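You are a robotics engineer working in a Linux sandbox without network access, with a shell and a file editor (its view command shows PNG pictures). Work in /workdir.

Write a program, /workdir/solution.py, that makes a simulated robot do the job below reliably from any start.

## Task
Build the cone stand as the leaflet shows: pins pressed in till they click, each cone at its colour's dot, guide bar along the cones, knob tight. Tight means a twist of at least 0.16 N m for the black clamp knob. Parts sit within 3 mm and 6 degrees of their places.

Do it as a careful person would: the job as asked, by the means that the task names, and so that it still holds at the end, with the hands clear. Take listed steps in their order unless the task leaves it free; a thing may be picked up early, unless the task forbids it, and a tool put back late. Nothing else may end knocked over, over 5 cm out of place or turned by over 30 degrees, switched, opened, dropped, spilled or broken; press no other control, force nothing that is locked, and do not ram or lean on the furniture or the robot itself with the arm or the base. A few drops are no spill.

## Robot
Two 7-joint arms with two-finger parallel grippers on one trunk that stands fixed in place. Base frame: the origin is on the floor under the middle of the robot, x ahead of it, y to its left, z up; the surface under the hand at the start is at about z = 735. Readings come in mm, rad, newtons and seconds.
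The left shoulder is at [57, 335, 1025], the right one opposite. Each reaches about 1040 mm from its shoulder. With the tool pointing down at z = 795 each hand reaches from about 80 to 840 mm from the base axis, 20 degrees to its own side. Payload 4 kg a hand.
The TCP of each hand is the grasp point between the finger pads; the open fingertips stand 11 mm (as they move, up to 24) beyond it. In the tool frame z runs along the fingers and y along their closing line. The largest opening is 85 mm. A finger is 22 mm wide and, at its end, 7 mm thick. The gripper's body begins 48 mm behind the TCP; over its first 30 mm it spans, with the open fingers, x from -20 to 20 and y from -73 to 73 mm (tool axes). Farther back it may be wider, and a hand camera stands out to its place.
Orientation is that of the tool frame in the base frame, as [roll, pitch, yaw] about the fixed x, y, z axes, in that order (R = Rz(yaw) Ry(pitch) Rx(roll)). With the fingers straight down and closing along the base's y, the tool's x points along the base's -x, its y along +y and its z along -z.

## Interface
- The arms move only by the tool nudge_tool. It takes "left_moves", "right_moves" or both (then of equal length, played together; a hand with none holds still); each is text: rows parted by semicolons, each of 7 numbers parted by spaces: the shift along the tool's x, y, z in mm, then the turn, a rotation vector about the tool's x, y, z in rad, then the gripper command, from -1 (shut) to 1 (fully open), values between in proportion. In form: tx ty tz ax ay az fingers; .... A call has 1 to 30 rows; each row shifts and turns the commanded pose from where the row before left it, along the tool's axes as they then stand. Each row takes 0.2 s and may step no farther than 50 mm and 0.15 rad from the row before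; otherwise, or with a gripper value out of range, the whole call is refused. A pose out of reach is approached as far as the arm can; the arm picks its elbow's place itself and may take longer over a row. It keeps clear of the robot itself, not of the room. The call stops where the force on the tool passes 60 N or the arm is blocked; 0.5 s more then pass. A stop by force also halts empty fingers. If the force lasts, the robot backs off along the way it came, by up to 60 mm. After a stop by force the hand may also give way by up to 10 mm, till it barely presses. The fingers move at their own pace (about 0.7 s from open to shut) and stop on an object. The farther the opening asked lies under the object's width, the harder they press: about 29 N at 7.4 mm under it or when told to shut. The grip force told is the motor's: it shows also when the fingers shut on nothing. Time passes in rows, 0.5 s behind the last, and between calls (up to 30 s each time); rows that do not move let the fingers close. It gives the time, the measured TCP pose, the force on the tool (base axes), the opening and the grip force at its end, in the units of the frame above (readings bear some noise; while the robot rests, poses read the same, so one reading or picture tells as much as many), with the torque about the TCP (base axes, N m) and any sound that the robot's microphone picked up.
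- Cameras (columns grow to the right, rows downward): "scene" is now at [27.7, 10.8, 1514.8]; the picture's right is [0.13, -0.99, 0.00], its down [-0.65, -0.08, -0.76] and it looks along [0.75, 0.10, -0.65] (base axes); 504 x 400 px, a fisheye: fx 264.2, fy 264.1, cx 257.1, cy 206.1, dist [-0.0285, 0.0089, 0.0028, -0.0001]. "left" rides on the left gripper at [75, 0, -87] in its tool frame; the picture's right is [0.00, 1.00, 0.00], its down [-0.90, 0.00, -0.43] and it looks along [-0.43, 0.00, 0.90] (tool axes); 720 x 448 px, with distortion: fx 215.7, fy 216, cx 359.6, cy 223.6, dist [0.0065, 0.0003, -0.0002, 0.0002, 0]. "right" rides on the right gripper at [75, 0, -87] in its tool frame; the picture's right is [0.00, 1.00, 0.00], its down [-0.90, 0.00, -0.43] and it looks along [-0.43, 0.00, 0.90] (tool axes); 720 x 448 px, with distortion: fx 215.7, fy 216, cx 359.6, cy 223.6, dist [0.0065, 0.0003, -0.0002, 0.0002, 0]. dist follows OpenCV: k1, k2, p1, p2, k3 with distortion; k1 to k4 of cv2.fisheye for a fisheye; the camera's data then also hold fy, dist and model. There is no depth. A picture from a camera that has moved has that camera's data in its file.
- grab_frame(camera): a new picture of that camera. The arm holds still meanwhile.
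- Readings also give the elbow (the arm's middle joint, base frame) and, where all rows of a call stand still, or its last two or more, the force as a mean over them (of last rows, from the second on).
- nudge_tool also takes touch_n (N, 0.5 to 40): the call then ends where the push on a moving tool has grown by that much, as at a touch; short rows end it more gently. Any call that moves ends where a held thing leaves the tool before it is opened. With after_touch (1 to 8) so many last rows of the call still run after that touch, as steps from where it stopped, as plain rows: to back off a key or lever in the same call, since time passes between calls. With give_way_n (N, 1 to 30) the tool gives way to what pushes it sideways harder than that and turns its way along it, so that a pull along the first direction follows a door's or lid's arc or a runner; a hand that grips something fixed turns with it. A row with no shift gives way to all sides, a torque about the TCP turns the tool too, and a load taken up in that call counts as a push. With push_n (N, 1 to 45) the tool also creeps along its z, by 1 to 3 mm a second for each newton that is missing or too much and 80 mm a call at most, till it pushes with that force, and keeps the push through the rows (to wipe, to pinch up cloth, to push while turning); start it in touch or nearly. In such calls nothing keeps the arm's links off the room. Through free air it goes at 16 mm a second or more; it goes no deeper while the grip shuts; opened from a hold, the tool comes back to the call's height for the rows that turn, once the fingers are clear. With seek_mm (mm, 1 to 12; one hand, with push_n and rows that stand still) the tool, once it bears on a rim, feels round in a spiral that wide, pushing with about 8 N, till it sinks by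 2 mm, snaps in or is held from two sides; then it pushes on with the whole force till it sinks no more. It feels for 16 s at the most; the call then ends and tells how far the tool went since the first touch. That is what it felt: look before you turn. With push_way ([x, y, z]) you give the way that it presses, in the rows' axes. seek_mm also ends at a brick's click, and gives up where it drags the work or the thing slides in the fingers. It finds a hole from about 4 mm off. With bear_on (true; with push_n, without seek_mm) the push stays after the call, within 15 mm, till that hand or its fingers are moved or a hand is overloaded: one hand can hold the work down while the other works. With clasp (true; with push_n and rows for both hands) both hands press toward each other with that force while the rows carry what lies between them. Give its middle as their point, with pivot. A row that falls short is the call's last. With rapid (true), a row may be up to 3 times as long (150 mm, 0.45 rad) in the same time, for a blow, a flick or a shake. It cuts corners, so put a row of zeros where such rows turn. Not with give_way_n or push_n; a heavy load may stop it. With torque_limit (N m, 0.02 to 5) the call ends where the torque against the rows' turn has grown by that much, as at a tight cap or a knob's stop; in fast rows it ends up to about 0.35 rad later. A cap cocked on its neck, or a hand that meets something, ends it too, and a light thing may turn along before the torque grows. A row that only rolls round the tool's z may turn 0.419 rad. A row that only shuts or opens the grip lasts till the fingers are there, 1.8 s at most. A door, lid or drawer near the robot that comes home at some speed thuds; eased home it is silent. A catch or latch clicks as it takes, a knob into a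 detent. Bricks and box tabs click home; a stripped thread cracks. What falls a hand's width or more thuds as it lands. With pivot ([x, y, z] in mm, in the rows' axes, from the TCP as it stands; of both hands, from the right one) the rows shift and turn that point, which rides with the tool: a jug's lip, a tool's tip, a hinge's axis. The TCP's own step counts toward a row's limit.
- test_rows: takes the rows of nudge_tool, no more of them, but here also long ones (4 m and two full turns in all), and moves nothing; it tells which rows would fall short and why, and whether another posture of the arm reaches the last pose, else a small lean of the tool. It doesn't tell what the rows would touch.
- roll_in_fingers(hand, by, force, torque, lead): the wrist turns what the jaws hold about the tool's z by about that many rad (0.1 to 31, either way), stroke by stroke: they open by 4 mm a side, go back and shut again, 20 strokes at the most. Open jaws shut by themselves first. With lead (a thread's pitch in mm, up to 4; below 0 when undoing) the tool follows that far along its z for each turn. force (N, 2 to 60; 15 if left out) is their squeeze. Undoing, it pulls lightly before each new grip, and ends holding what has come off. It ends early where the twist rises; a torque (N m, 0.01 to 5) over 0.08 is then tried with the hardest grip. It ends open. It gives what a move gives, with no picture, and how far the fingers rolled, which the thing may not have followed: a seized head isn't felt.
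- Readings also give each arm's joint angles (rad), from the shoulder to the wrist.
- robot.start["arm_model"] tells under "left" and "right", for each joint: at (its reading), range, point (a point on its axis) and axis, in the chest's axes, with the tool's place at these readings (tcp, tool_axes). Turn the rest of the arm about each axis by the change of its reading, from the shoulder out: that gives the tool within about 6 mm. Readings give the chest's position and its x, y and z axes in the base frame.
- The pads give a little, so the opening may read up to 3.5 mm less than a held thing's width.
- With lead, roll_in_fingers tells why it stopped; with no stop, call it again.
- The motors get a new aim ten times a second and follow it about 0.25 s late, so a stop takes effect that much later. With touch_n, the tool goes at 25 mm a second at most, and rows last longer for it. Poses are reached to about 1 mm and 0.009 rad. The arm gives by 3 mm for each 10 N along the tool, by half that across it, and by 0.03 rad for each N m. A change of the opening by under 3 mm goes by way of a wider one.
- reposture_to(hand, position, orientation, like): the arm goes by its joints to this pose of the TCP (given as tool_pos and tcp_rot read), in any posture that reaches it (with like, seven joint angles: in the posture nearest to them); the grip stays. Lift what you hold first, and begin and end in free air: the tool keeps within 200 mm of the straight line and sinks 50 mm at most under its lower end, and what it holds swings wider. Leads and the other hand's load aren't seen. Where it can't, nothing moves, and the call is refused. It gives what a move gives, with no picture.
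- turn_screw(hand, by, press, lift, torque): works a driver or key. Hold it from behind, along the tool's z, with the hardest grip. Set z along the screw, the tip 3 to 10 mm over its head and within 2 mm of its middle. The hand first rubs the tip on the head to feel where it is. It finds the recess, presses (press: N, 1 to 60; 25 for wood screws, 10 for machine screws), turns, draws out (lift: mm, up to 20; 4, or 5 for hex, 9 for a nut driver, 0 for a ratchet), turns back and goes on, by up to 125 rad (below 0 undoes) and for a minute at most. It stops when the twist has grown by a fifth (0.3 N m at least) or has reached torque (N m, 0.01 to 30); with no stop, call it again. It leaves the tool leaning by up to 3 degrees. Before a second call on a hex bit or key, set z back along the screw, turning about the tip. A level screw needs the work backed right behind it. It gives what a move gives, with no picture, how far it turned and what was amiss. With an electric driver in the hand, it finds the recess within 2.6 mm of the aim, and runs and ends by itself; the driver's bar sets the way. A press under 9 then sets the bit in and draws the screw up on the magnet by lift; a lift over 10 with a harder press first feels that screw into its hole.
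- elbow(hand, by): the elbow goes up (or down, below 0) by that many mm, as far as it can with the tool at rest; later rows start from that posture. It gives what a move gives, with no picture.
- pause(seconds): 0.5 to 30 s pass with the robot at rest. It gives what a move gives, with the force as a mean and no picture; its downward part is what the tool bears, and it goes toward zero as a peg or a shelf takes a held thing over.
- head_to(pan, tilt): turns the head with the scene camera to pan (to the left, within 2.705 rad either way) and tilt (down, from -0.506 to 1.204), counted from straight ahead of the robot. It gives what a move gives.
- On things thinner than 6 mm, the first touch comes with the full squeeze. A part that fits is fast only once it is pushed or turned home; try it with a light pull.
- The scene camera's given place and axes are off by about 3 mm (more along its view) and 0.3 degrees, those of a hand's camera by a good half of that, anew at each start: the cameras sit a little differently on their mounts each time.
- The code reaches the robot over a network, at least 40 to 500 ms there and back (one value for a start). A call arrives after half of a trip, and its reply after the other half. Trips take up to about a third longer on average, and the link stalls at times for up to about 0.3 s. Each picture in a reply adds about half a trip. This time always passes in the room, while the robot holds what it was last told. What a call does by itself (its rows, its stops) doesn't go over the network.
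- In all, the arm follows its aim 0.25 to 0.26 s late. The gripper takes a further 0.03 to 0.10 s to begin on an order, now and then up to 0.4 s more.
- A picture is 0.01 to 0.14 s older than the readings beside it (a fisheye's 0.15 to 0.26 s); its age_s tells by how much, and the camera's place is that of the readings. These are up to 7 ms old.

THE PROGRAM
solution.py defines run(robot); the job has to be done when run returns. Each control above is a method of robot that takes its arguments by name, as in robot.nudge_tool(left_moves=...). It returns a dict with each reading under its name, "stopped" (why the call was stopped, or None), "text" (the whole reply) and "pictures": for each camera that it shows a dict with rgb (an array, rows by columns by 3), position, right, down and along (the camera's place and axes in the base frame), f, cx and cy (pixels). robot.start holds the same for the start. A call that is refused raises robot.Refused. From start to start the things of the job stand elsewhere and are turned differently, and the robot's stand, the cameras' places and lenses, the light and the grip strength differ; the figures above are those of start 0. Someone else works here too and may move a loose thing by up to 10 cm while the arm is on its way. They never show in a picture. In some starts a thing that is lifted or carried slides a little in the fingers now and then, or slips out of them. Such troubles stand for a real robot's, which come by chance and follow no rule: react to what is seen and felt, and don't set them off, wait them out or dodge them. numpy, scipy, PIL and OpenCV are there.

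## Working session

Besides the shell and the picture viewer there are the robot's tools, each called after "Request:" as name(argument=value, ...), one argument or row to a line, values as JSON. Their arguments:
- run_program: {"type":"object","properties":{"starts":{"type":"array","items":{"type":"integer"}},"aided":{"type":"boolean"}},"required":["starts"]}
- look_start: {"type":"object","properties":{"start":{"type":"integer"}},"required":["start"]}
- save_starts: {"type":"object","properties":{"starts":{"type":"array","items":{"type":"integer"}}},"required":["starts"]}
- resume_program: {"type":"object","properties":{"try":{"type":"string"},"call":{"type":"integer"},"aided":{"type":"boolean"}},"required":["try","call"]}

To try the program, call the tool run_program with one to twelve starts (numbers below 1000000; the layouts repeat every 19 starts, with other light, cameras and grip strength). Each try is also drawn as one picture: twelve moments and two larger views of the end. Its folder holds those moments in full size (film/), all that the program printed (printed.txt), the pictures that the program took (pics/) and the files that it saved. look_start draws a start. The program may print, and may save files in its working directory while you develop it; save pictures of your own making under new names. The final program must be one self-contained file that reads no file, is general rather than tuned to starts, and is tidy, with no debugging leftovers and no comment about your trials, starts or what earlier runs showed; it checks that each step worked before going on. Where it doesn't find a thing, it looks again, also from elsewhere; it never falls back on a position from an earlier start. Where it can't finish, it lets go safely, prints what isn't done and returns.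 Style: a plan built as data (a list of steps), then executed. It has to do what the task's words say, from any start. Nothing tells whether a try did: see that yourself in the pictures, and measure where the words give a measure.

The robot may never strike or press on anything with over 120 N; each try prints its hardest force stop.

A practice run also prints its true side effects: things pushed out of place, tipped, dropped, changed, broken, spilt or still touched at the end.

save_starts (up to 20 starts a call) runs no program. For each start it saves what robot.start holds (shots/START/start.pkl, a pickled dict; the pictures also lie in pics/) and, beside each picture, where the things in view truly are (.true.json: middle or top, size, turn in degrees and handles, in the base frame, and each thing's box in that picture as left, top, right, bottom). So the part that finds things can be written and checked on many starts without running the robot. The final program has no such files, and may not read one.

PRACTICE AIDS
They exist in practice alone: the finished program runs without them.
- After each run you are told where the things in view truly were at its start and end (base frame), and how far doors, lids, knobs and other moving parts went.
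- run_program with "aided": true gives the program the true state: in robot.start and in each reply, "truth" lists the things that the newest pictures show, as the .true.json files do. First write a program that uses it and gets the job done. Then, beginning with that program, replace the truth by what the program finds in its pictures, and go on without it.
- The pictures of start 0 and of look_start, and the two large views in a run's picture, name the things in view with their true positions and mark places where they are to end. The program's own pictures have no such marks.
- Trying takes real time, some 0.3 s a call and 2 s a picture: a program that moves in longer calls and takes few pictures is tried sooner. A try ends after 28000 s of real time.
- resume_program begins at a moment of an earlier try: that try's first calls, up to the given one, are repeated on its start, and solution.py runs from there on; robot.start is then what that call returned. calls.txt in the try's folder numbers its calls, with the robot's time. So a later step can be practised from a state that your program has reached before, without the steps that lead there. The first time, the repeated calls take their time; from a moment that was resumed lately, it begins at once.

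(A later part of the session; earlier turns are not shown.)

```bash
cd /workdir && cat src/d_*.py
```

```text
# ---------------------------------------------------------------- the scene

CONTENTS = (["base", "mat", "leaflet", "rack", "holder", "lower mast", "upper mast", "bar"]
            + 4 * ["pin"] + [colour + " cone" for colour in HUES]
            + 4 * ["pad"] + 4 * ["insert"] + ["knob"])
CERTAIN, SEEN, GONE = 0.55, 0.4, 0.2    # grades of the match between an outline and the pictures
TABLE_AREA = (120, -850), (1100, 850)
SIDE_ROOM = 178.0        # the hands go no farther past the mat's right end, where a wall is near
TRUNK_FRONT = 115.0


class Scene:
    """What stands where on the table."""

    def __init__(self):
        self.things = [Thing(name) for name in CONTENTS]
        self.base, self.mat, self.leaflet, self.rack, self.holder = self.things[:5]

    def named(self, name):
        return [thing for thing in self.things if thing.name == name]

    def others(self, *these):
        """The things of known place that stand up from the table, but for these."""
        return [thing for thing in self.things if thing.known and thing not in (self.mat, *these)]

    def off_mat(self, points):
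        """How far points lie outside the mat's edge; below zero inside it."""
        q = apply(inv(self.mat.pose), points)
        return np.maximum(abs(q[..., 0]) - MAT_LENGTH / 2, abs(q[..., 1]) - MAT_WIDTH / 2)

    def floor(self, points):
        """The height of the table, the mat or the base at these points."""
        q = apply(inv(self.base.pose), points) * (1, 1, 0) + Z
        return np.where(self.base.shape.distance(q) < 0, self.base.pose[2, 3] + self.base.shape.height,
                        TABLE_Z + MAT_HEIGHT * (self.off_mat(points) < 0))

    def gap(self, points, ignored=()):
        """The least distance from the points to any thing, up to 40. Flat, fixed things count as floor."""
        low, high, gaps = points.min(axis=0) - 40, points.max(axis=0) + 40, [40.0]
        for thing in self.others(*ignored):
            span = apply(thing.pose, thing.shape.points)
            least, most = span.min(axis=0), span.max(axis=0)
            if np.all(most > low) and np.all(least < high):
                flat = thing.name in ("base", "pad", "bar") and not thing.loose
                near = points[np.all((points > least - 40) & (points < most + (40, 40, 1 if flat else 40)), axis=1)]
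                gaps.append(thing.distance(near).min(initial=40))
        return min(gaps)

    def overlaps(self, thing, pose):
        core = apply(pose, thing.shape.middle + 0.6 * (thing.shape.points - thing.shape.middle))
        return thing.loose and self.gap(core, [thing]) < -1

    def covering(self, thing, pose):
        """The loose things that keep a part from being lifted from that pose, or lowered to it."""
        swept = np.vstack([apply(pose, thing.shape.points) + Z * rise for rise in (8, 16, 30)])
        return [other for other in self.others(thing) if other.loose and other.distance(swept).min() < -4]

    def bounds(self):
        """The least x and y that a hand may reach."""
        side = self.mat.pose[1, 3] - MAT_LENGTH / 2 - SIDE_ROOM if self.mat.known else -np.inf
        return np.array([TRUNK_FRONT, side])

    def in_bounds(self, points):
        return bool(np.all(points[:, :2] > self.bounds()))

    def free_spots(self, thing, count):
        """Places on the mat with room to put a thing down, roomy and central ones first."""
        spots = apply(self.mat.pose, list(product(range(-380, 381, 20), range(-130, 131, 20), [MAT_HEIGHT])))
        room = np.min([other.distance(spots + 8 * Z) for other in self.others(thing)], axis=0)
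        worth = np.minimum(room - thing.shape.radius, 45) - 0.05 * abs(spots[:, 1] - self.mat.pose[1, 3] / 2)
        chosen = []
        for spot in spots[np.argsort(-worth)]:
            if len(chosen) < count and all(norm(spot - other) > 130 for other in chosen):
                chosen.append(spot)
        return chosen

    def vacant(self, points, z, thing):
        """Which places at that height are open for the middle of a thing."""
        points = points * (1, 1, 0) + Z * z
        free = np.ones(points.shape[:-1], bool)
        if self.mat.known:
            free &= self.off_mat(points) < 300
        if self.leaflet.known:
            q = apply(inv(self.leaflet.pose), points)
            free &= (abs(q[..., 0]) > 210) | (q[..., 1] < -8)
        for other in self.others(thing, self.leaflet):
            if tilt(other.pose) < 30 * DEG or other.name == thing.name:
                free &= other.distance(points) > 3
        return free

    def proposals(self, thing, search):
        """Poses in which the search takes the thing to be possible."""
        kind, mat_top = thing.kind, TABLE_Z + MAT_HEIGHT
        if thing is self.mat:
            poses = [pose for pose in resting(kind, 0, TABLE_Z) if abs(pose[0, 0]) < 0.25]
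            return search.by_outline(kind.shape, poses, 3, True)
        if thing is self.leaflet:
            poses = [shift(z=TABLE_Z + 4) @ turn(Z * angle * DEG) @ turn(X * -LEAFLET_LEAN)
                     for angle in range(-116, -63, 2)]
            behind_mat = search.grid[..., 0] > self.mat.pose[0, 3] + MAT_WIDTH / 2 + 10
            return search.by_outline(kind.shape, poses, 16, behind_mat)
        if kind.tone in HUES:
            vacant = self.vacant(search.grid, mat_top + 26, thing)
            return [shift(*point[:2]) @ pose
                    for degrees, height in ((0, 65), (10, 65), (94, 35))
                    for point in search.by_colour(kind.tone, TABLE_Z + height, 2, vacant)
                    for pose in resting(kind, degrees, self.floor(point), (30 if degrees > 45 else 90) * DEG)]
        lies = [(mat_top, degrees) for degrees in kind.rests]
        if thing.loose and thing.pose is not None:
            lies += [(mat_top + 20, degrees) for degrees in kind.rests]
            lies += [(mat_top, degrees) for degrees in (55, 72) if kind.rests == (90,)]
        found = [pose for floor, degrees in lies
                 for pose in search.by_outline(kind.shape, resting(kind, degrees, floor), 12,
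                                               self.vacant(search.grid, floor + 6, thing))]
        return found + [pose @ turn(Z * np.pi) for pose in found if kind.sides == 1]

    def settled(self, thing, pose):
        """The nearest pose in which the thing rests on the floor, or across the edge of a step."""
        shape = thing.shape
        excess = min((tilt(pose) - degrees * DEG for degrees in thing.kind.rests), key=abs)
        if abs(excess) < 4 * DEG or np.ptp(self.floor(apply(pose, shape.points))) == 0:
            pose = about(apply(pose, shape.middle), turn(unit(np.cross(pose[:3, 2], Z)) * excess)) @ pose
        points = apply(pose, shape.points)
        return shift(z=(self.floor(points) - points[:, 2]).max()) @ pose

    def score(self, thing, pose, views):
        """How well the views bear out a thing in that pose, with what stands in it."""
        others = self.others(thing)
        scores = [match(KINDS[name].shape, pose @ place, views, others)
                  * tone_factor(KINDS[name], pose @ place, views, others)
                  for name, place in [(thing.name, np.eye(4))] + STOCK.get(thing.name, [])]
        share = max((view.outline(thing.shape, pose, others)[2] for view in views), default=0)
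        return (scores[0] + np.mean(scores)) / 2 * (min(share / 0.6, 1) if thing.loose else 1)

    def judge(self, thing, pose, views):
        """The pose fitted to the views, and its score. A part that rests on the floor is likelier."""
        shape, others = thing.shape, self.others(thing)
        views = best_views(views, shape, pose)
        pose = fit(shape, pose, views, SLIDING, others, (12, 8, 5) if shape.radius > 50 else (6, 4))
        results = []
        if thing.loose:
            pose = fit(shape, pose, views, FREE, others)
            results.append((pose, self.score(thing, pose, views) - 0.12))
            pose = self.settled(thing, pose)
        pose = fit(shape, pose, views, SLIDING, others, (3, 1.5, 1))
        return max(results + [(pose, self.score(thing, pose, views))], key=itemgetter(1))

    def polished(self, thing, result, views):
        """A loose thing's pose and score, after trying whether it is tilted otherwise than it seemed."""
        shape, others, pose = thing.shape, self.others(thing), result[0]
        views = best_views(views, shape, pose)
        tilts = [turn(size * turn(Z * way * DEG)[:3, 0]) for size in (0.2, 0.5, 1) for way in range(0, 360, 60)]
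        starts = [about(apply(pose, Z * thing.kind.hold), change) @ pose for change in tilts]
        if abs(pose[2, 2]) < 0.7:
            starts += [pose @ about(shape.middle, turn(X * np.pi)) @ shift(z=z) for z in (-5, 0, 5)]
        results = [self.judge(thing, fit(shape, start, views, SHIFTING, others, (4, 2)), views) for start in starts]
        results = [result] + [other for other in results if not self.overlaps(thing, other[0])]
        return max(results, key=lambda other: other[1] + 0.5 * closeness(shape, other[0], views, others))

    def note(self, thing, pose, views, socketed=False):
        """Record where a thing is, and with it what it carries."""
        if thing is self.base:
            for part in self.things:
                if part.seat is not None:
                    part.pose = pose @ inv(thing.pose) @ part.pose
        thing.pose, thing.views = pose, best_views(views, thing.shape, pose)
        thing.known, thing.socketed = True, socketed
        for name, place in STOCK.get(thing.name, []):
            part = next(part for part in self.named(name) if not part.known)
            part.sockets.append(pose @ place)
            self.note(part, pose @ place, views, socketed=True)

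    def in_socket(self, thing, socket, views, least):
        """Whether a part is to be seen in that socket."""
        views, others = best_views(views, thing.shape, socket), self.others(thing)
        pose = fit(thing.shape, socket, views, SOCKETED, others, (3, 2, 1))
        taken = any(other.name == thing.name and apart(other.pose, socket)[0] < 10 for other in others)
        if taken or self.score(thing, pose, views) < least:
            return False
        self.note(thing, pose, views, socketed=True)
        return True

    def candidates(self, thing, search):
        """The likely poses of a thing with their scores: the best first, and one for each place."""
        poses = self.proposals(thing, search) + [thing.pose] * (thing.pose is not None)
        results, chosen = [self.judge(thing, pose, search.views) for pose in poses], []
        for pose, score in sorted(results, key=itemgetter(1), reverse=True):
            new = all(norm(apply(pose - other, thing.shape.middle)) > 25 for other, _ in chosen)
            if new and score > GONE and not self.overlaps(thing, pose):
                chosen.append((pose, score))
        return chosen

    def find(self, thing, search, least=SEEN):
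        """Look for a thing in the search's views; says whether it was found."""
        if any(self.in_socket(thing, socket, search.views, SEEN - 0.05) for socket in thing.sockets):
            return True
        results = self.candidates(thing, search)
        if thing.loose:
            results = [self.polished(thing, result, search.views) for result in results[:2]]
        pose, score = max(results, key=itemgetter(1), default=(None, 0))
        if score >= least:
            self.note(thing, pose, search.views)
        return score >= least

    def missing_in(self, view, thing):
        """Whether the view plainly shows the thing's place, and the thing not in it."""
        others = self.others(thing)
        return (norm(view.eye - thing.middle) < 330 and view.outline(thing.shape, thing.pose, others)[2] > 0.7
                and match(thing.shape, thing.pose, [view], others) < GONE)

    def confirm(self, thing, view):
        """Refine a loose thing's pose with a new view; says whether the thing is there."""
        thing.known = False
        if thing.socketed:
            return self.in_socket(thing, thing.pose, [view], GONE)
        (both, _), (alone, score) = (self.polished(thing, self.judge(thing, thing.pose, views), views)
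                                     for views in ([view] + thing.views, [view]))
        margin = 0.08 + 0.2 * min(angle_between(both[:3, 2], alone[:3, 2]), 1)    # one view may mirror a tilt
        if self.score(thing, both, [view]) > max(score - margin, SEEN - 0.08):
            self.note(thing, both, [view] + thing.views)
        elif score > SEEN:
            self.note(thing, alone, [view])
        return thing.known

    def mast_top(self):
        """The uppermost part that stands in the middle of the base."""
        parts = [part for part in self.things if part.seat is not None and part.seat[0, 3] == 0]
        return max(parts, key=lambda part: part.seat[2, 3], default=None)

    def confirm_base(self, view):
        """Refine the poses of the base and of its mast, which has play; says whether the base is there."""
        base, others = self.base, self.others(self.base)
        if view.outline(base.shape, base.pose, others)[2] > 0.15 and norm(view.eye - base.middle) < 420:
            pose = fit(base.shape, base.pose, [view], freedom([X, Y], [0.01 * Z]), others)
            if match(base.shape, pose, [view], others) < CERTAIN:
                base.known = False
                return False
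            self.note(base, pose, [view])
            top = self.mast_top()
            if top:
                top.pose = fit(top.shape, top.pose, [view], SWAYING, self.others(top), pivot=-Z * top.seat[2, 3])
        return True

    def target(self, seat):
        """The pose in the room of a seat on the base or on its mast."""
        goal, top = self.base.pose @ seat, self.mast_top()
        if top is None or seat[0, 3] != 0:
            return goal
        return shift(*apply(top.pose - self.base.pose @ top.seat, Z * top.shape.height)[:2]) @ goal

    def confirm_seated(self, thing, seat, views):
        """Fit a part that has been let go at its seat; says whether it sits there."""
        thing.seat = None
        goal, others = self.target(seat), self.others(thing)
        there = fit(thing.shape, goal, views, SOCKETED, others, (3, 2, 1))
        elsewhere = max((fit(thing.shape, pose, views, FREE, others) for pose in (goal, thing.pose)),
                        key=lambda pose: match(thing.shape, pose, views, others))
        score, rival = (match(thing.shape, pose, views, others) for pose in (there, elsewhere))
        likeliest = score > rival - 0.12 or thing.kind.threaded
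        if likeliest and score > GONE + 0.05 and alike(there, goal, 3.5, 6 * DEG):
            thing.pose, thing.known, thing.seat = there, True, seat
        else:
            thing.pose, thing.known = elsewhere, rival > SEEN
        return thing.seat is not None

    def bar_error(self, bar, view):
        """By what angle the bar is turned from its place, and how far its middle is off."""
        goal, others = self.base.pose @ bar.seat, self.others(bar)
        poses = [fit(bar.shape, goal @ turn(Z * angle * DEG), [view], SLIDING, others) for angle in range(-12, 13, 3)]
        bar.pose = max(poses, key=lambda pose: match(bar.shape, pose, [view], others))
        if match(bar.shape, bar.pose, [view], others) < SEEN:
            raise Trouble("the bar is not to be seen on the mast")
        return heading(inv(goal) @ bar.pose), apart(goal, bar.pose)[0]

    def dot_places(self, views):
        """For each colour, where along the base its dot is."""
        tints = np.zeros((len(PIN_PLACES), 3))
        for (index, x), view in product(enumerate(PIN_PLACES), views):
            dot, plain = (view.project(apply(self.base.pose, ring(3, 20, x, y)[:, :3]))
                          for y in (DOT_OFFSET, DOT_OFFSET + 15))
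            if view.shows(dot).all() and view.shows(plain).all():
                tint = np.log((sample(view.rgb, dot) + 9.0) / (sample(view.rgb, plain) + 9.0)).mean(axis=0)
                tints[index] += tint - tint.mean()
        hues = np.arctan2(np.sqrt(3) * (tints[:, 1] - tints[:, 2]), 3 * tints[:, 0])
        order = max(permutations(HUES), key=lambda names: np.cos(hues - [HUES[n][0] * DEG for n in names]).sum())
        return dict(zip(order, PIN_PLACES))
```

```bash
cd /workdir && cat src/e_*.py
```

```text
# ---------------------------------------------------------------- the arms

DOWN = turn(Y * np.pi)
SHOULDER = np.array([57.0, -335.0, 1025.0])    # the right one; the left arm is its mirror image
UPPER_ARM, FOREARM, HAND = 421.0, 314.0, 309.5
SHORTEST_SPAN, LONGEST_SPAN = 262.0, 724.0     # from shoulder to wrist
JOINT_LIMITS = np.array([1.9, 2.1, 0.1, 2.5, 1.6, 1.95, 2.93])
TOUCH, STUCK = 4.5, 8.0                        # forces that end a move down and a move up
STUD_LOAD = 0.65                               # half the weight of the silver mast with the bar
MOST_DOUBT = 22.0                              # a part that has slid farther is gripped anew


class Arm:
    """One arm, kept with its elbow up, and what its hand holds."""

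    def __init__(self, robot, side):
        self.robot, self.side, self.reply = robot, side, robot.start
        self.sign = 1 if side == "left" else -1
        self.mirror = np.diag([1.0, -self.sign, 1.0, 1.0])
        self.shoulder = apply(self.mirror, SHOULDER)
        self.aim = self.pose
        self.opening = FULL_OPENING
        self.camera = Camera(robot.start["pictures"][side], self.aim[:3, 3])
        self.held, self.grip = None, None    # a thing, and its pose in the tool frame
        self.width = 0.0                     # of that thing, where it is gripped
        self.doubt = 0.0                     # how far it seems to have slid
        self.retreat = None                  # the pose in free air from which it came down
        self.errand = self.aim               # the pose to which it was last sent
        self.barred = []                     # errands that ended in trouble
        self.sounds = ""

    def reading(self, name):
        return self.reply[f"{self.side}_{name}"]

    @property
    def pose(self):
        pose = shift(*self.reading("tool_pos"))
        pose[:3, :3] = Rotation.from_euler("xyz", self.reading("tcp_rot")).as_matrix()
        return pose

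    def heard_click(self):
        return "snap" in self.sounds or "click" in self.sounds

    def body(self):
        """Points on the hand and on what it holds, in the tool frame."""
        if self.held is None:
            return gripper_points(round(self.opening))
        return np.vstack([gripper_points(round(self.held.kind.width)),
                          apply(self.grip, self.held.shape.points)])

    def span(self, pose):
        return norm(apply(pose, -HAND * Z) - self.shoulder)

    def posture(self, pose):
        """The joint angles for a pose, or None if it is out of reach."""
        span = self.span(pose)
        if not SHORTEST_SPAN <= span <= LONGEST_SPAN:
            return None
        pose = self.mirror @ pose @ self.mirror
        x, y, z = apply(pose, -HAND * Z) - SHOULDER
        swing = np.arctan2(y, x)
        bend = np.arccos((span ** 2 - UPPER_ARM ** 2 - FOREARM ** 2) / (2 * UPPER_ARM * FOREARM))
        lean = np.arccos(z / span) - np.arctan2(FOREARM * np.sin(bend), UPPER_ARM + FOREARM * np.cos(bend))
        wrist = turn(Y * -(lean + bend)) @ turn(Z * -swing) @ pose
        twist = wrapped(np.arctan2(wrist[1, 2], wrist[0, 2]), np.pi)
        wrist = turn(Z * -twist) @ wrist
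        flex = np.arctan2(wrist[0, 2], wrist[2, 2])
        roll = wrapped(np.pi - heading(turn(Y * -flex) @ wrist))
        joints = np.array([swing, lean, 0, bend, -twist, flex, roll])
        return joints if np.all(abs(joints) < JOINT_LIMITS) else None

    def pose_at(self, joints):
        swing, lean, _, bend, twist, flex, roll = joints
        pose = (shift(*SHOULDER) @ turn(Z * swing) @ turn(Y * lean) @ shift(z=UPPER_ARM)
                @ turn(Y * bend) @ shift(z=FOREARM) @ turn(Z * -twist)
                @ turn(Y * flex) @ shift(z=HAND) @ turn(Z * (np.pi - roll)))
        return self.mirror @ pose @ self.mirror

    def within_reach(self, pose):
        """The pose, moved level toward the shoulder or away from it as far as the arm needs."""
        way = apply(pose, -HAND * Z) - self.shoulder
        span = np.clip(norm(way), SHORTEST_SPAN + 1, LONGEST_SPAN - 1)
        level = way * (1, 1, 0)
        return shift(*unit(level) * (np.sqrt(max(span ** 2 - way[2] ** 2, 0)) - norm(level))) @ pose

    def call(self, control, **arguments):
        """Run one of the robot's controls; gives why it stopped early, or None."""
        try:
            self.reply = getattr(self.robot, control)(**arguments)
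        except self.robot.Refused as refusal:
            raise Trouble(f"the robot refused a move: {refusal}") from refusal
        self.sounds += str(self.reply.get("heard") or "")
        return self.reply["stopped"]

    def arrived(self, goal, stopped):
        """Take stock after a move: where the hand is, and whether it still holds its part."""
        short = not stopped and not alike(self.pose, goal, 7 + norm(self.reading("force")), 3 * DEG)
        self.aim = self.pose if stopped or short else goal
        if self.held and ("left the tool" in (stopped or "") or not self.firm()):
            self.rows(np.zeros((5, 6)))
            if not self.firm():
                self.note_slip()
        if short:
            raise Trouble(f"the {self.side} arm fell short")

    def firm(self):
        return self.gripping() and self.reading("width") > self.width - 3.3

    def note_slip(self):
        """The fingers have closed farther: the part is gone, or hangs by its narrow end."""
        thing, kind = self.held, self.held.kind
        if self.gripping():
            self.grip = self.grip @ shift(z=kind.hold - kind.shape.height)
            self.width, self.doubt = self.reading("width"), np.inf
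            raise Trouble(f"the {thing.name} has slid to its end in the {self.side} hand")
        self.held, thing.pose, thing.known = None, self.pose @ self.grip, False
        raise Trouble(f"the {thing.name} slipped out of the {self.side} hand")

    def gripping(self):
        return self.reading("width") > 3 and self.reading("grasp_force") > 3

    def rows(self, rows, **options):
        fingers = 2 * self.opening / FULL_OPENING - 1
        text = "; ".join(" ".join(f"{value:.4f}" for value in (*row, fingers)) for row in rows)
        return self.call("nudge_tool", **{f"{self.side}_moves": text}, **options)

    def slide(self, *ways, step=4.0, touch=TOUCH):
        """Move along straight lines, till the push grows by `touch`; says whether it did."""
        rows = []
        for way in ways:
            count = int(np.clip(np.ceil(norm(way) / step), 1, 26))
            rows += [[*(way @ self.aim[:3, :3] / count), 0, 0, 0]] * count
        stopped = self.rows(rows, touch_n=touch)
        self.arrived(shift(*sum(ways)) @ self.aim, stopped)
        return bool(stopped)

    def jump(self, goal):
        """Move through free air: by the joints or, where the robot finds no such way, straight."""
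        joints = self.posture(goal)
        if joints is None or alike(self.aim, goal, 12, 6 * DEG):
            joints = self.reading("joint angles")
        try:
            stopped = self.call("reposture_to", hand=self.side, position=goal[:3, 3].tolist(),
                                orientation=Rotation.from_matrix(goal[:3, :3]).as_euler("xyz").tolist(),
                                like=[float(angle) for angle in joints])
        except Trouble:
            if apart(self.aim, goal)[1] > DEG:
                raise
            stopped = self.slide((goal - self.aim)[:3, 3], touch=STUCK) and "it met something"
        self.arrived(goal, stopped)
        if stopped:
            raise Trouble(f"the {self.side} hand was stopped: {stopped}")

    def spread(self, opening):
        """Open or shut the fingers."""
        if opening != self.opening:
            self.opening = opening
            self.rows(np.zeros((2, 6)))

    def take(self, thing):
        """Shut the fingers on a thing; they centre it and square it up."""
        kind, opening, seen = thing.kind, self.opening, inv(self.pose) @ thing.pose
        self.spread(0)
        if not self.gripping() or abs(self.reading("width") - kind.width) > 3 + 0.08 * kind.width:
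            self.spread(opening)
            raise Trouble(f"the fingers didn't get hold of the {thing.name}")
        x, _, z = apply(seen, Z * kind.hold)
        self.grip = shift(x, 0, z) @ turn(Y * np.arctan2(seen[0, 2], seen[2, 2])) @ shift(z=-kind.hold)
        self.held, self.width, self.doubt = thing, self.reading("width"), 0.0
        thing.socketed, thing.views = False, []

    def check_grip(self, view):
        """See how the held part lies in the fingers."""
        pose = held_pose(self.held, view)
        self.doubt += apart(pose, self.held.pose)[0]
        if self.doubt < MOST_DOUBT:
            self.held.pose, self.grip = pose, inv(view.tool) @ pose

    def load(self):
        """The weight that hangs on the hand, as the mean of many noisy readings."""
        weights = []
        for _ in range(16):
            self.call("pause", seconds=0.5)
            weights.append(-self.reading("force")[2])
        return np.mean(weights)

    def thread_took(self):
        """Try a light pull: a thread that has taken lifts its stud along, which is then set down again."""
        took = self.slide(5 * Z) or self.load() > STUD_LOAD
        if took:
            self.slide(-15 * Z)
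        return took

    def ease_off(self):
        if norm(self.reading("force")) > 3:
            self.jump(shift(z=0.2) @ self.pose)

    def release(self, opening):
        self.ease_off()
        thing, self.held = self.held, None
        thing.pose = self.pose @ self.grip
        self.spread(opening)

    def back_off(self):
        """Go straight back to the free air from which the hand came down; a part that is stuck stays."""
        if self.retreat is not None and self.slide((self.retreat - self.aim)[:3, 3], step=5, touch=STUCK):
            if self.held:
                self.release(self.held.kind.width + PLAY)
            self.slide((self.retreat - self.aim)[:3, 3], step=5, touch=2 * STUCK)
            self.retreat = None
            raise Trouble(f"something held the {self.side} hand back")
        self.retreat = None

    def screw(self, twist):
        """Roll what lies between the fingers till it takes that twist; says whether it did."""
        stopped = None
        for _ in range(6):
            stopped = stopped or self.call("roll_in_fingers", hand=self.side, by=31, force=15, torque=twist, lead=1)
        self.aim, self.opening = self.pose, self.reading("width")
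        return "torque asked for" in (stopped or "")

    def look(self):
        picture = self.robot.grab_frame(camera=self.side)["pictures"][self.side]
        view = View(picture, self.camera, min(self.reading("width"), FULL_OPENING))
        if self.held:
            self.held.pose = view.tool @ self.grip
        return view
```

```bash
cd /workdir && cat src/f_*.py
```

```text
# ---------------------------------------------------------------- grasps and routes

PITCHES = (0, 12, -12, 24, -24, 36, -36, 48, -48, 60, -60, 75, -75, 90, -90, 110, -110, 130, -130)
ROUGH_GRIPS = list(product((0, 8, -8, 25, -25), (0, 0.5)))    # slanted, or nearer to the part's foot
PLAY, TIGHT_PLAY = 14.0, 5.0    # the fingers open this much wider than a part
CRUISE = 130.0       # least height over the table at which a hand or its load crosses it
HOVER = 20.0         # a part stops this far over the rim that it is to enter
REGRASP_COST = 8.0


@dataclass
class Grasp:
    """A pose of the tool on a part, and the pose in free air from which it is approached."""
    arm: Arm
    pose: np.ndarray
    hover: np.ndarray
    cost: float
    opening: float = FULL_OPENING


@dataclass
class Move:
    """How a part is taken up, and where it is put down for a new grip, if it needs one."""
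    cost: float
    grasp: Grasp
    stage: np.ndarray


class Planner:
    """Chooses hands, grasps and routes that are in reach and clear of the things."""

    def __init__(self, scene, arms):
        self.scene, self.arms = scene, arms

    def berth(self, arm):
        """The spot over which a hand waits while the other works."""
        mat = self.scene.mat
        aside = max(arm.sign * mat.pose[1, 3] + 135, 0) if mat.known else 0
        return arm.shoulder[:2] + (max(300 - 0.45 * aside, 170), arm.sign * aside)

    def trespasses(self, arm, pose):
        """Whether the hand or the wrist would come too near to the waiting arm."""
        ends = apply(pose, [0 * Z, -HAND * Z])[:, :2]
        return any(norm(ends - self.berth(other), axis=1).min() < 230 for other in self.arms if other is not arm)

    def tool_on(self, kind, pose, spin, pitch=0, roll=0):
        """The tool's pose on a part, the fingertips just clear of the floor; None if they miss it."""
        tip = fingertip(kind.width)
        tool = (pose @ shift(z=kind.hold) @ turn(Z * spin) @ turn(Y * (pitch * DEG + np.pi))
                @ turn(X * roll * DEG) @ shift(z=kind.depth - tip))
        if tool[2, 2] > 0.1 or abs(tool[2, 1]) > 0.36:
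            return None
        tips = apply(tool, corners(22, kind.width, tip) + corners(22, kind.width + 14, tip)
                     + corners(22, kind.width + PLAY + 16, fingertip(kind.width + PLAY)))
        tool = shift(z=max((self.scene.floor(tips) + 1.8 - tips[:, 2]).max(), 0)) @ tool
        x, y, z = apply(inv(tool) @ pose, Z * kind.hold)
        return tool @ shift(y=y) if z < tip - 2 and abs(x) < 9 else None

    def rated(self, thing, tool, lift, arms):
        """The grasp for each arm that can bring the tool there from above."""
        way = unit(Z - tool[:3, 1] * tool[2, 1])
        hover = shift(*way * lift) @ tool
        grasps = []
        for arm in arms:
            postures = [arm.posture(tool), arm.posture(hover)]
            if any(joints is None or abs(joints[4]) > 1.4 for joints in postures) or self.trespasses(arm, hover):
                continue
            strain = max(arm.span(hover) - 700, 0) / 8 + 4 * max(abs(postures[0][6]) - 2.4, 0)
            above = arm.posture(shift(z=max(TABLE_Z + CRUISE + 40 - hover[2, 3], 30)) @ hover)
            strain += 20 * (above is not None and abs(above[4] - postures[0][4]) > 1.4)    # the wrist flips over
            strain += 15 * sum(alike(hover, barred, 25, 20 * DEG) for barred in arm.barred)
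            grasps.append(Grasp(arm, tool, hover, strain + 0.1 * abs(postures[0][6])))
        if not grasps:
            return []
        opening = thing.kind.width + PLAY
        cost = self.crowding(thing, tool, way * lift, opening)
        if cost > 8:
            tight = thing.kind.width + TIGHT_PLAY
            cost, opening = min((cost, opening), (self.crowding(thing, tool, way * lift, tight) + 6, tight))
        cost += 5 * angle_between(tool[:3, 2], -Z) ** 2
        return [replace(grasp, cost=grasp.cost + cost, opening=opening) for grasp in grasps if cost < np.inf]

    def crowding(self, thing, tool, way, opening):
        """A cost for how near the hand comes to other things as it rises that way; endless if it hits one."""
        hand = apply(tool, gripper_points(round(opening)))
        if not self.scene.in_bounds(hand) or hand[norm(hand - tool[:3, 3], axis=1) > 70, 2].min() < TABLE_Z + 12:
            return np.inf
        gap = 14.0
        for rise in np.arange(0, norm(way), 15):
            gap = min(gap, self.scene.gap(hand + unit(way) * rise, [thing]))
            if gap < 0.5:
                return np.inf
        return (14 - gap) ** 2 / 10

    def options(self, thing, pose, lift, grips=((0, 0),)):
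        """The best grasp of a thing in that pose, for each arm and pitch that has one."""
        best = {}
        if self.scene.covering(thing, pose):
            return best
        pose = levelled(thing.kind, pose)
        for pitch, spin, (roll, lower) in product(PITCHES, thing.kind.spins(), grips):
            tool = self.tool_on(thing.kind, pose @ shift(z=-lower * thing.kind.hold), spin, pitch, roll)
            for grasp in self.rated(thing, tool, lift, self.arms) if tool is not None else ():
                grasp.cost += abs(pitch) / 30 + abs(roll) / 2 + 6 * lower
                if grasp.cost < best.setdefault((grasp.arm, pitch), grasp).cost:
                    best[grasp.arm, pitch] = grasp
        return best

    def stages(self, thing, tilts=()):
        """Poses in which a thing can be put down on the mat: as it rests, or with one of these tilts."""
        poses = [shift(*spot[:2]) @ pose for spot in self.scene.free_spots(thing, 4)
                 for degrees in thing.kind.rests + tilts if degrees < 180
                 for pose in resting(thing.kind, degrees, spot[2], 45 * DEG)]
        return [pose for pose in poses if self.scene.gap(apply(pose, thing.shape.points), [thing]) > 10]

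    def first_move(self, thing, goal):
        """The cheapest way to bring a thing to the goal or, with no goal, out of the way."""
        starts = self.options(thing, thing.pose, approach(thing))
        ends = {} if goal is None else self.options(thing, goal, thing.kind.entry + HOVER)
        moves = [link(starts, ends)]
        if thing.name == "knob" and tilt(thing.pose) > 10 * DEG:
            moves[0].cost += 10 * REGRASP_COST    # so short a part is gripped crookedly unless it stands
        if moves[0].cost < min(cheapest(starts), REGRASP_COST) + cheapest(ends) + REGRASP_COST:
            return moves[0]
        if cheapest(starts) > REGRASP_COST and not thing.socketed:
            starts = self.options(thing, thing.pose, approach(thing), ROUGH_GRIPS)
        stages = self.stages(thing)
        options = [self.options(thing, pose, 30) for pose in stages]
        onward = [0 if goal is None else REGRASP_COST + link(there, ends).cost for there in options]
        links = np.array([[REGRASP_COST + link(a, b).cost for b in options] for a in options])
        for _ in range(2):
            onward = [min(rest, *(row + onward)) for rest, row in zip(onward, links)]
        for pose, there, rest in zip(stages, options, onward):
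            moves.append(link(starts, there, pose))
            moves[-1].cost += rest
        return min(moves, key=attrgetter("cost"))

    def next_to_move(self, spare, goal):
        """The handiest of the spare parts and the goal, or else a thing that is in their way and None."""
        spare = sorted(spare, key=lambda thing: norm(thing.middle - goal[:3, 3]))
        costs = {}
        for thing in spare:
            costs[thing] = self.first_move(thing, goal).cost
            if costs[thing] < REGRASP_COST / 2:
                break
        if min(costs.values()) < np.inf:
            return min(costs, key=costs.get), goal
        places = np.vstack([apply(pose, spare[0].shape.points) for pose in [goal] + [t.pose for t in spare]])
        gaps = {other: other.distance(places).min() for other in self.scene.others() if other.loose}
        for other in sorted(gaps, key=lambda other: gaps[other] + 100 * (other in spare)):
            if gaps[other] < 100 and not other.socketed and self.first_move(other, None).grasp:
                return other, None
        raise Trouble(f"no {spare[0].name} can be reached")

    def from_above(self, thing, poses):
        """The best grasp along a part's axis, in any of these poses."""
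        tools = [self.tool_on(thing.kind, pose, spin) for pose in poses for spin in thing.kind.spins()]
        grasps = [grasp for tool in tools if tool is not None
                  for grasp in self.rated(thing, tool, approach(thing), self.arms)]
        if not grasps:
            raise Trouble(f"the {thing.name} can't be reached from above")
        return min(grasps, key=attrgetter("cost"))

    def resting_place(self, arm):
        """Where the hand can best lay down what it holds. A rod held by its end is laid aslant."""
        for tilts in ((), (65,), (50,)):
            choices = [(self.delivery(arm, pose, 30), pose) for pose in self.stages(arm.held, tilts)]
            choices = [(grasp.cost + 10 * tilt(pose), pose) for grasp, pose in choices if grasp]
            if choices:
                return min(choices, key=itemgetter(0))[1]
        raise Trouble(f"there is no room to lay the {arm.held.name} down")

    def delivery(self, arm, goal, lift):
        """The best pose of the hand that puts its part, as it is held, at the goal."""
        thing = arm.held
        goal = levelled(thing.kind, goal)
        grasps = [grasp for spin in thing.kind.spins()
                  for grasp in self.rated(thing, goal @ turn(Z * spin) @ inv(arm.grip), lift, [arm])]
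        return min(grasps, key=lambda grasp: grasp.cost + min(apart(arm.aim, grasp.pose)[1] * 3, 0.7), default=None)

    def slack(self, arm, stops):
        """By how much the hand keeps more room than it needs on its way through these poses."""
        postures = [arm.posture(stop) for stop in stops]
        if any(joints is None for joints in postures[1:]):
            return -np.inf
        body, ignored = arm.body(), [arm.held]
        ends = [(stop[:2, 3], self.scene.gap(apply(stop, body), ignored) - 3) for stop in (stops[0], stops[-1])]
        least = np.inf
        for (a, start), (b, end) in pairwise(zip(stops, postures)):
            distance, angle = apart(a, b)
            for share in np.linspace(0, 1, int(distance / 20 + angle / 0.15) + 3)[1:]:
                straight = shift(*(b - a)[:3, 3] * share) @ a
                pose = straight if start is None else arm.pose_at(start + share * (end - start))
                points = apply(pose, body)
                if apart(pose, straight)[0] > 120 or not self.scene.in_bounds(points + (5, 5, 0)):
                    return -np.inf
                wanted = min(18, *(gap + 0.15 * norm(pose[:2, 3] - place) for place, gap in ends))
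                least = min(least, self.scene.gap(points, ignored) - wanted)
        return least

    def turning_places(self, arm, spot, poses):
        """Poses high over a spot with the wrist rolled as in the given ones; there it has room to roll."""
        there = arm.posture(arm.within_reach(shift(*spot, TABLE_Z + 320) @ turn(Z * np.pi) @ DOWN))
        return [arm.pose_at([*there[:6], joints[6]]) for joints in map(arm.posture, poses) if joints is not None]

    def route(self, arm, goal):
        """Poses through which the hand gets to the goal: up, across and down, by a detour if need be."""
        routes, detours = [], (None, self.berth(arm), arm.shoulder[:2] + (400, 0))
        nearby = alike(shift(z=(goal - arm.aim)[2, 3]) @ arm.aim, goal, 45, 25 * DEG)
        for spot, height in product(detours, [0] * nearby + list(CRUISE + np.arange(0, 180, 25))):
            first, last = raised(arm, arm.aim, height), raised(arm, goal, height)
            bends = [first, last] if spot is None else [first, *self.turning_places(arm, spot, [first, last]), last]
            stops = [arm.aim]
            for stop in [first] + [pose for a, b in pairwise(bends) for pose in (*between(arm, a, b, height), b)]:
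                if not alike(stop, stops[-1], 4, DEG) and not alike(stop, goal, 4, DEG):
                    stops.append(stop)
            routes.append((self.slack(arm, stops + [goal]), stops[1:] + [goal]))
            if routes[-1][0] >= 0:
                break
        slack, stops = max(routes, key=itemgetter(0))
        if slack < -6:
            raise Trouble(f"the {arm.side} hand has no free way")
        return stops

    def vantage(self, arm, spot, height, yaw):
        """A free pose that looks down on a spot, turned near to that yaw without a long roll of the wrist."""
        roll, spot = arm.reading("joint angles")[6], np.maximum(spot[:2], self.scene.bounds() + 120)
        for lift in (0, 50, 100, 150):
            choices = []
            for change in np.arange(-180, 180, 15) * DEG:
                pose = arm.within_reach(shift(*spot, TABLE_Z + height + lift) @ turn(Z * (yaw + change)) @ DOWN)
                joints, points = arm.posture(pose), apply(pose, arm.body())
                if joints is not None and self.scene.in_bounds(points) and self.scene.gap(points, [arm.held]) > 22:
                    choices.append((abs(change) + 0.7 * (abs(joints[6] - roll) > 4), pose))
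            if choices:
                return min(choices, key=itemgetter(0))[1]
        raise Trouble(f"the {arm.side} hand can't get a view from there")


def cheapest(options):
    return min((grasp.cost for grasp in options.values()), default=np.inf)


def link(starts, ends, stage=None):
    """The cheapest grip that suits both ends of a move."""
    moves = [Move(grasp.cost + ends[key].cost, grasp, stage) for key, grasp in starts.items() if key in ends]
    return min(moves, key=attrgetter("cost"), default=Move(np.inf, None, None))


def lacking(arm, pose, height):
    """How far the hand or its load hangs below that height over the table."""
    return max(TABLE_Z + height - apply(pose, arm.body())[:, 2].min(), 0)


def swung_up(arm, joints, height):
    """The pose of these joint angles, lifted by the shoulder till nothing hangs below that height."""
    while lacking(arm, arm.pose_at(joints), height) and joints[1] > -1:
        joints[1] -= 0.02
    return arm.pose_at(joints)


def raised(arm, pose, height):
    """The pose lifted to that height: straight up if the arm can."""
    above, joints = arm.within_reach(shift(z=lacking(arm, pose, height)) @ pose), arm.posture(pose)
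    return above if joints is None or arm.posture(above) is not None else swung_up(arm, joints, height)


def between(arm, first, last, height):
    """Poses that part a long move of the joints into short ones, none below that height."""
    start, end = arm.posture(first), arm.posture(last)
    if start is None or end is None:
        return []
    count = int(abs(end - start)[:6].max() / 0.8)
    return [swung_up(arm, joints, height) for joints in np.linspace(start, end, count + 2)[1:-1]]


def levelled(kind, pose):
    """The same look of a round part, with its x axis level."""
    if kind.sides:
        return pose
    axis = pose[:3, 2] if tilt(pose) > DEG else X
    return kind.spun_like(pose, turn(Z * np.arctan2(axis[0], -axis[1])) @ turn(X * tilt(pose)))


def approach(thing):
    """From how far above its grasp the hand looks at a thing and comes down on it."""
    grip_z = apply(thing.pose, Z * thing.kind.hold)[2]
    return apply(thing.pose, thing.shape.points)[:, 2].max() - grip_z + thing.kind.depth + 22
```

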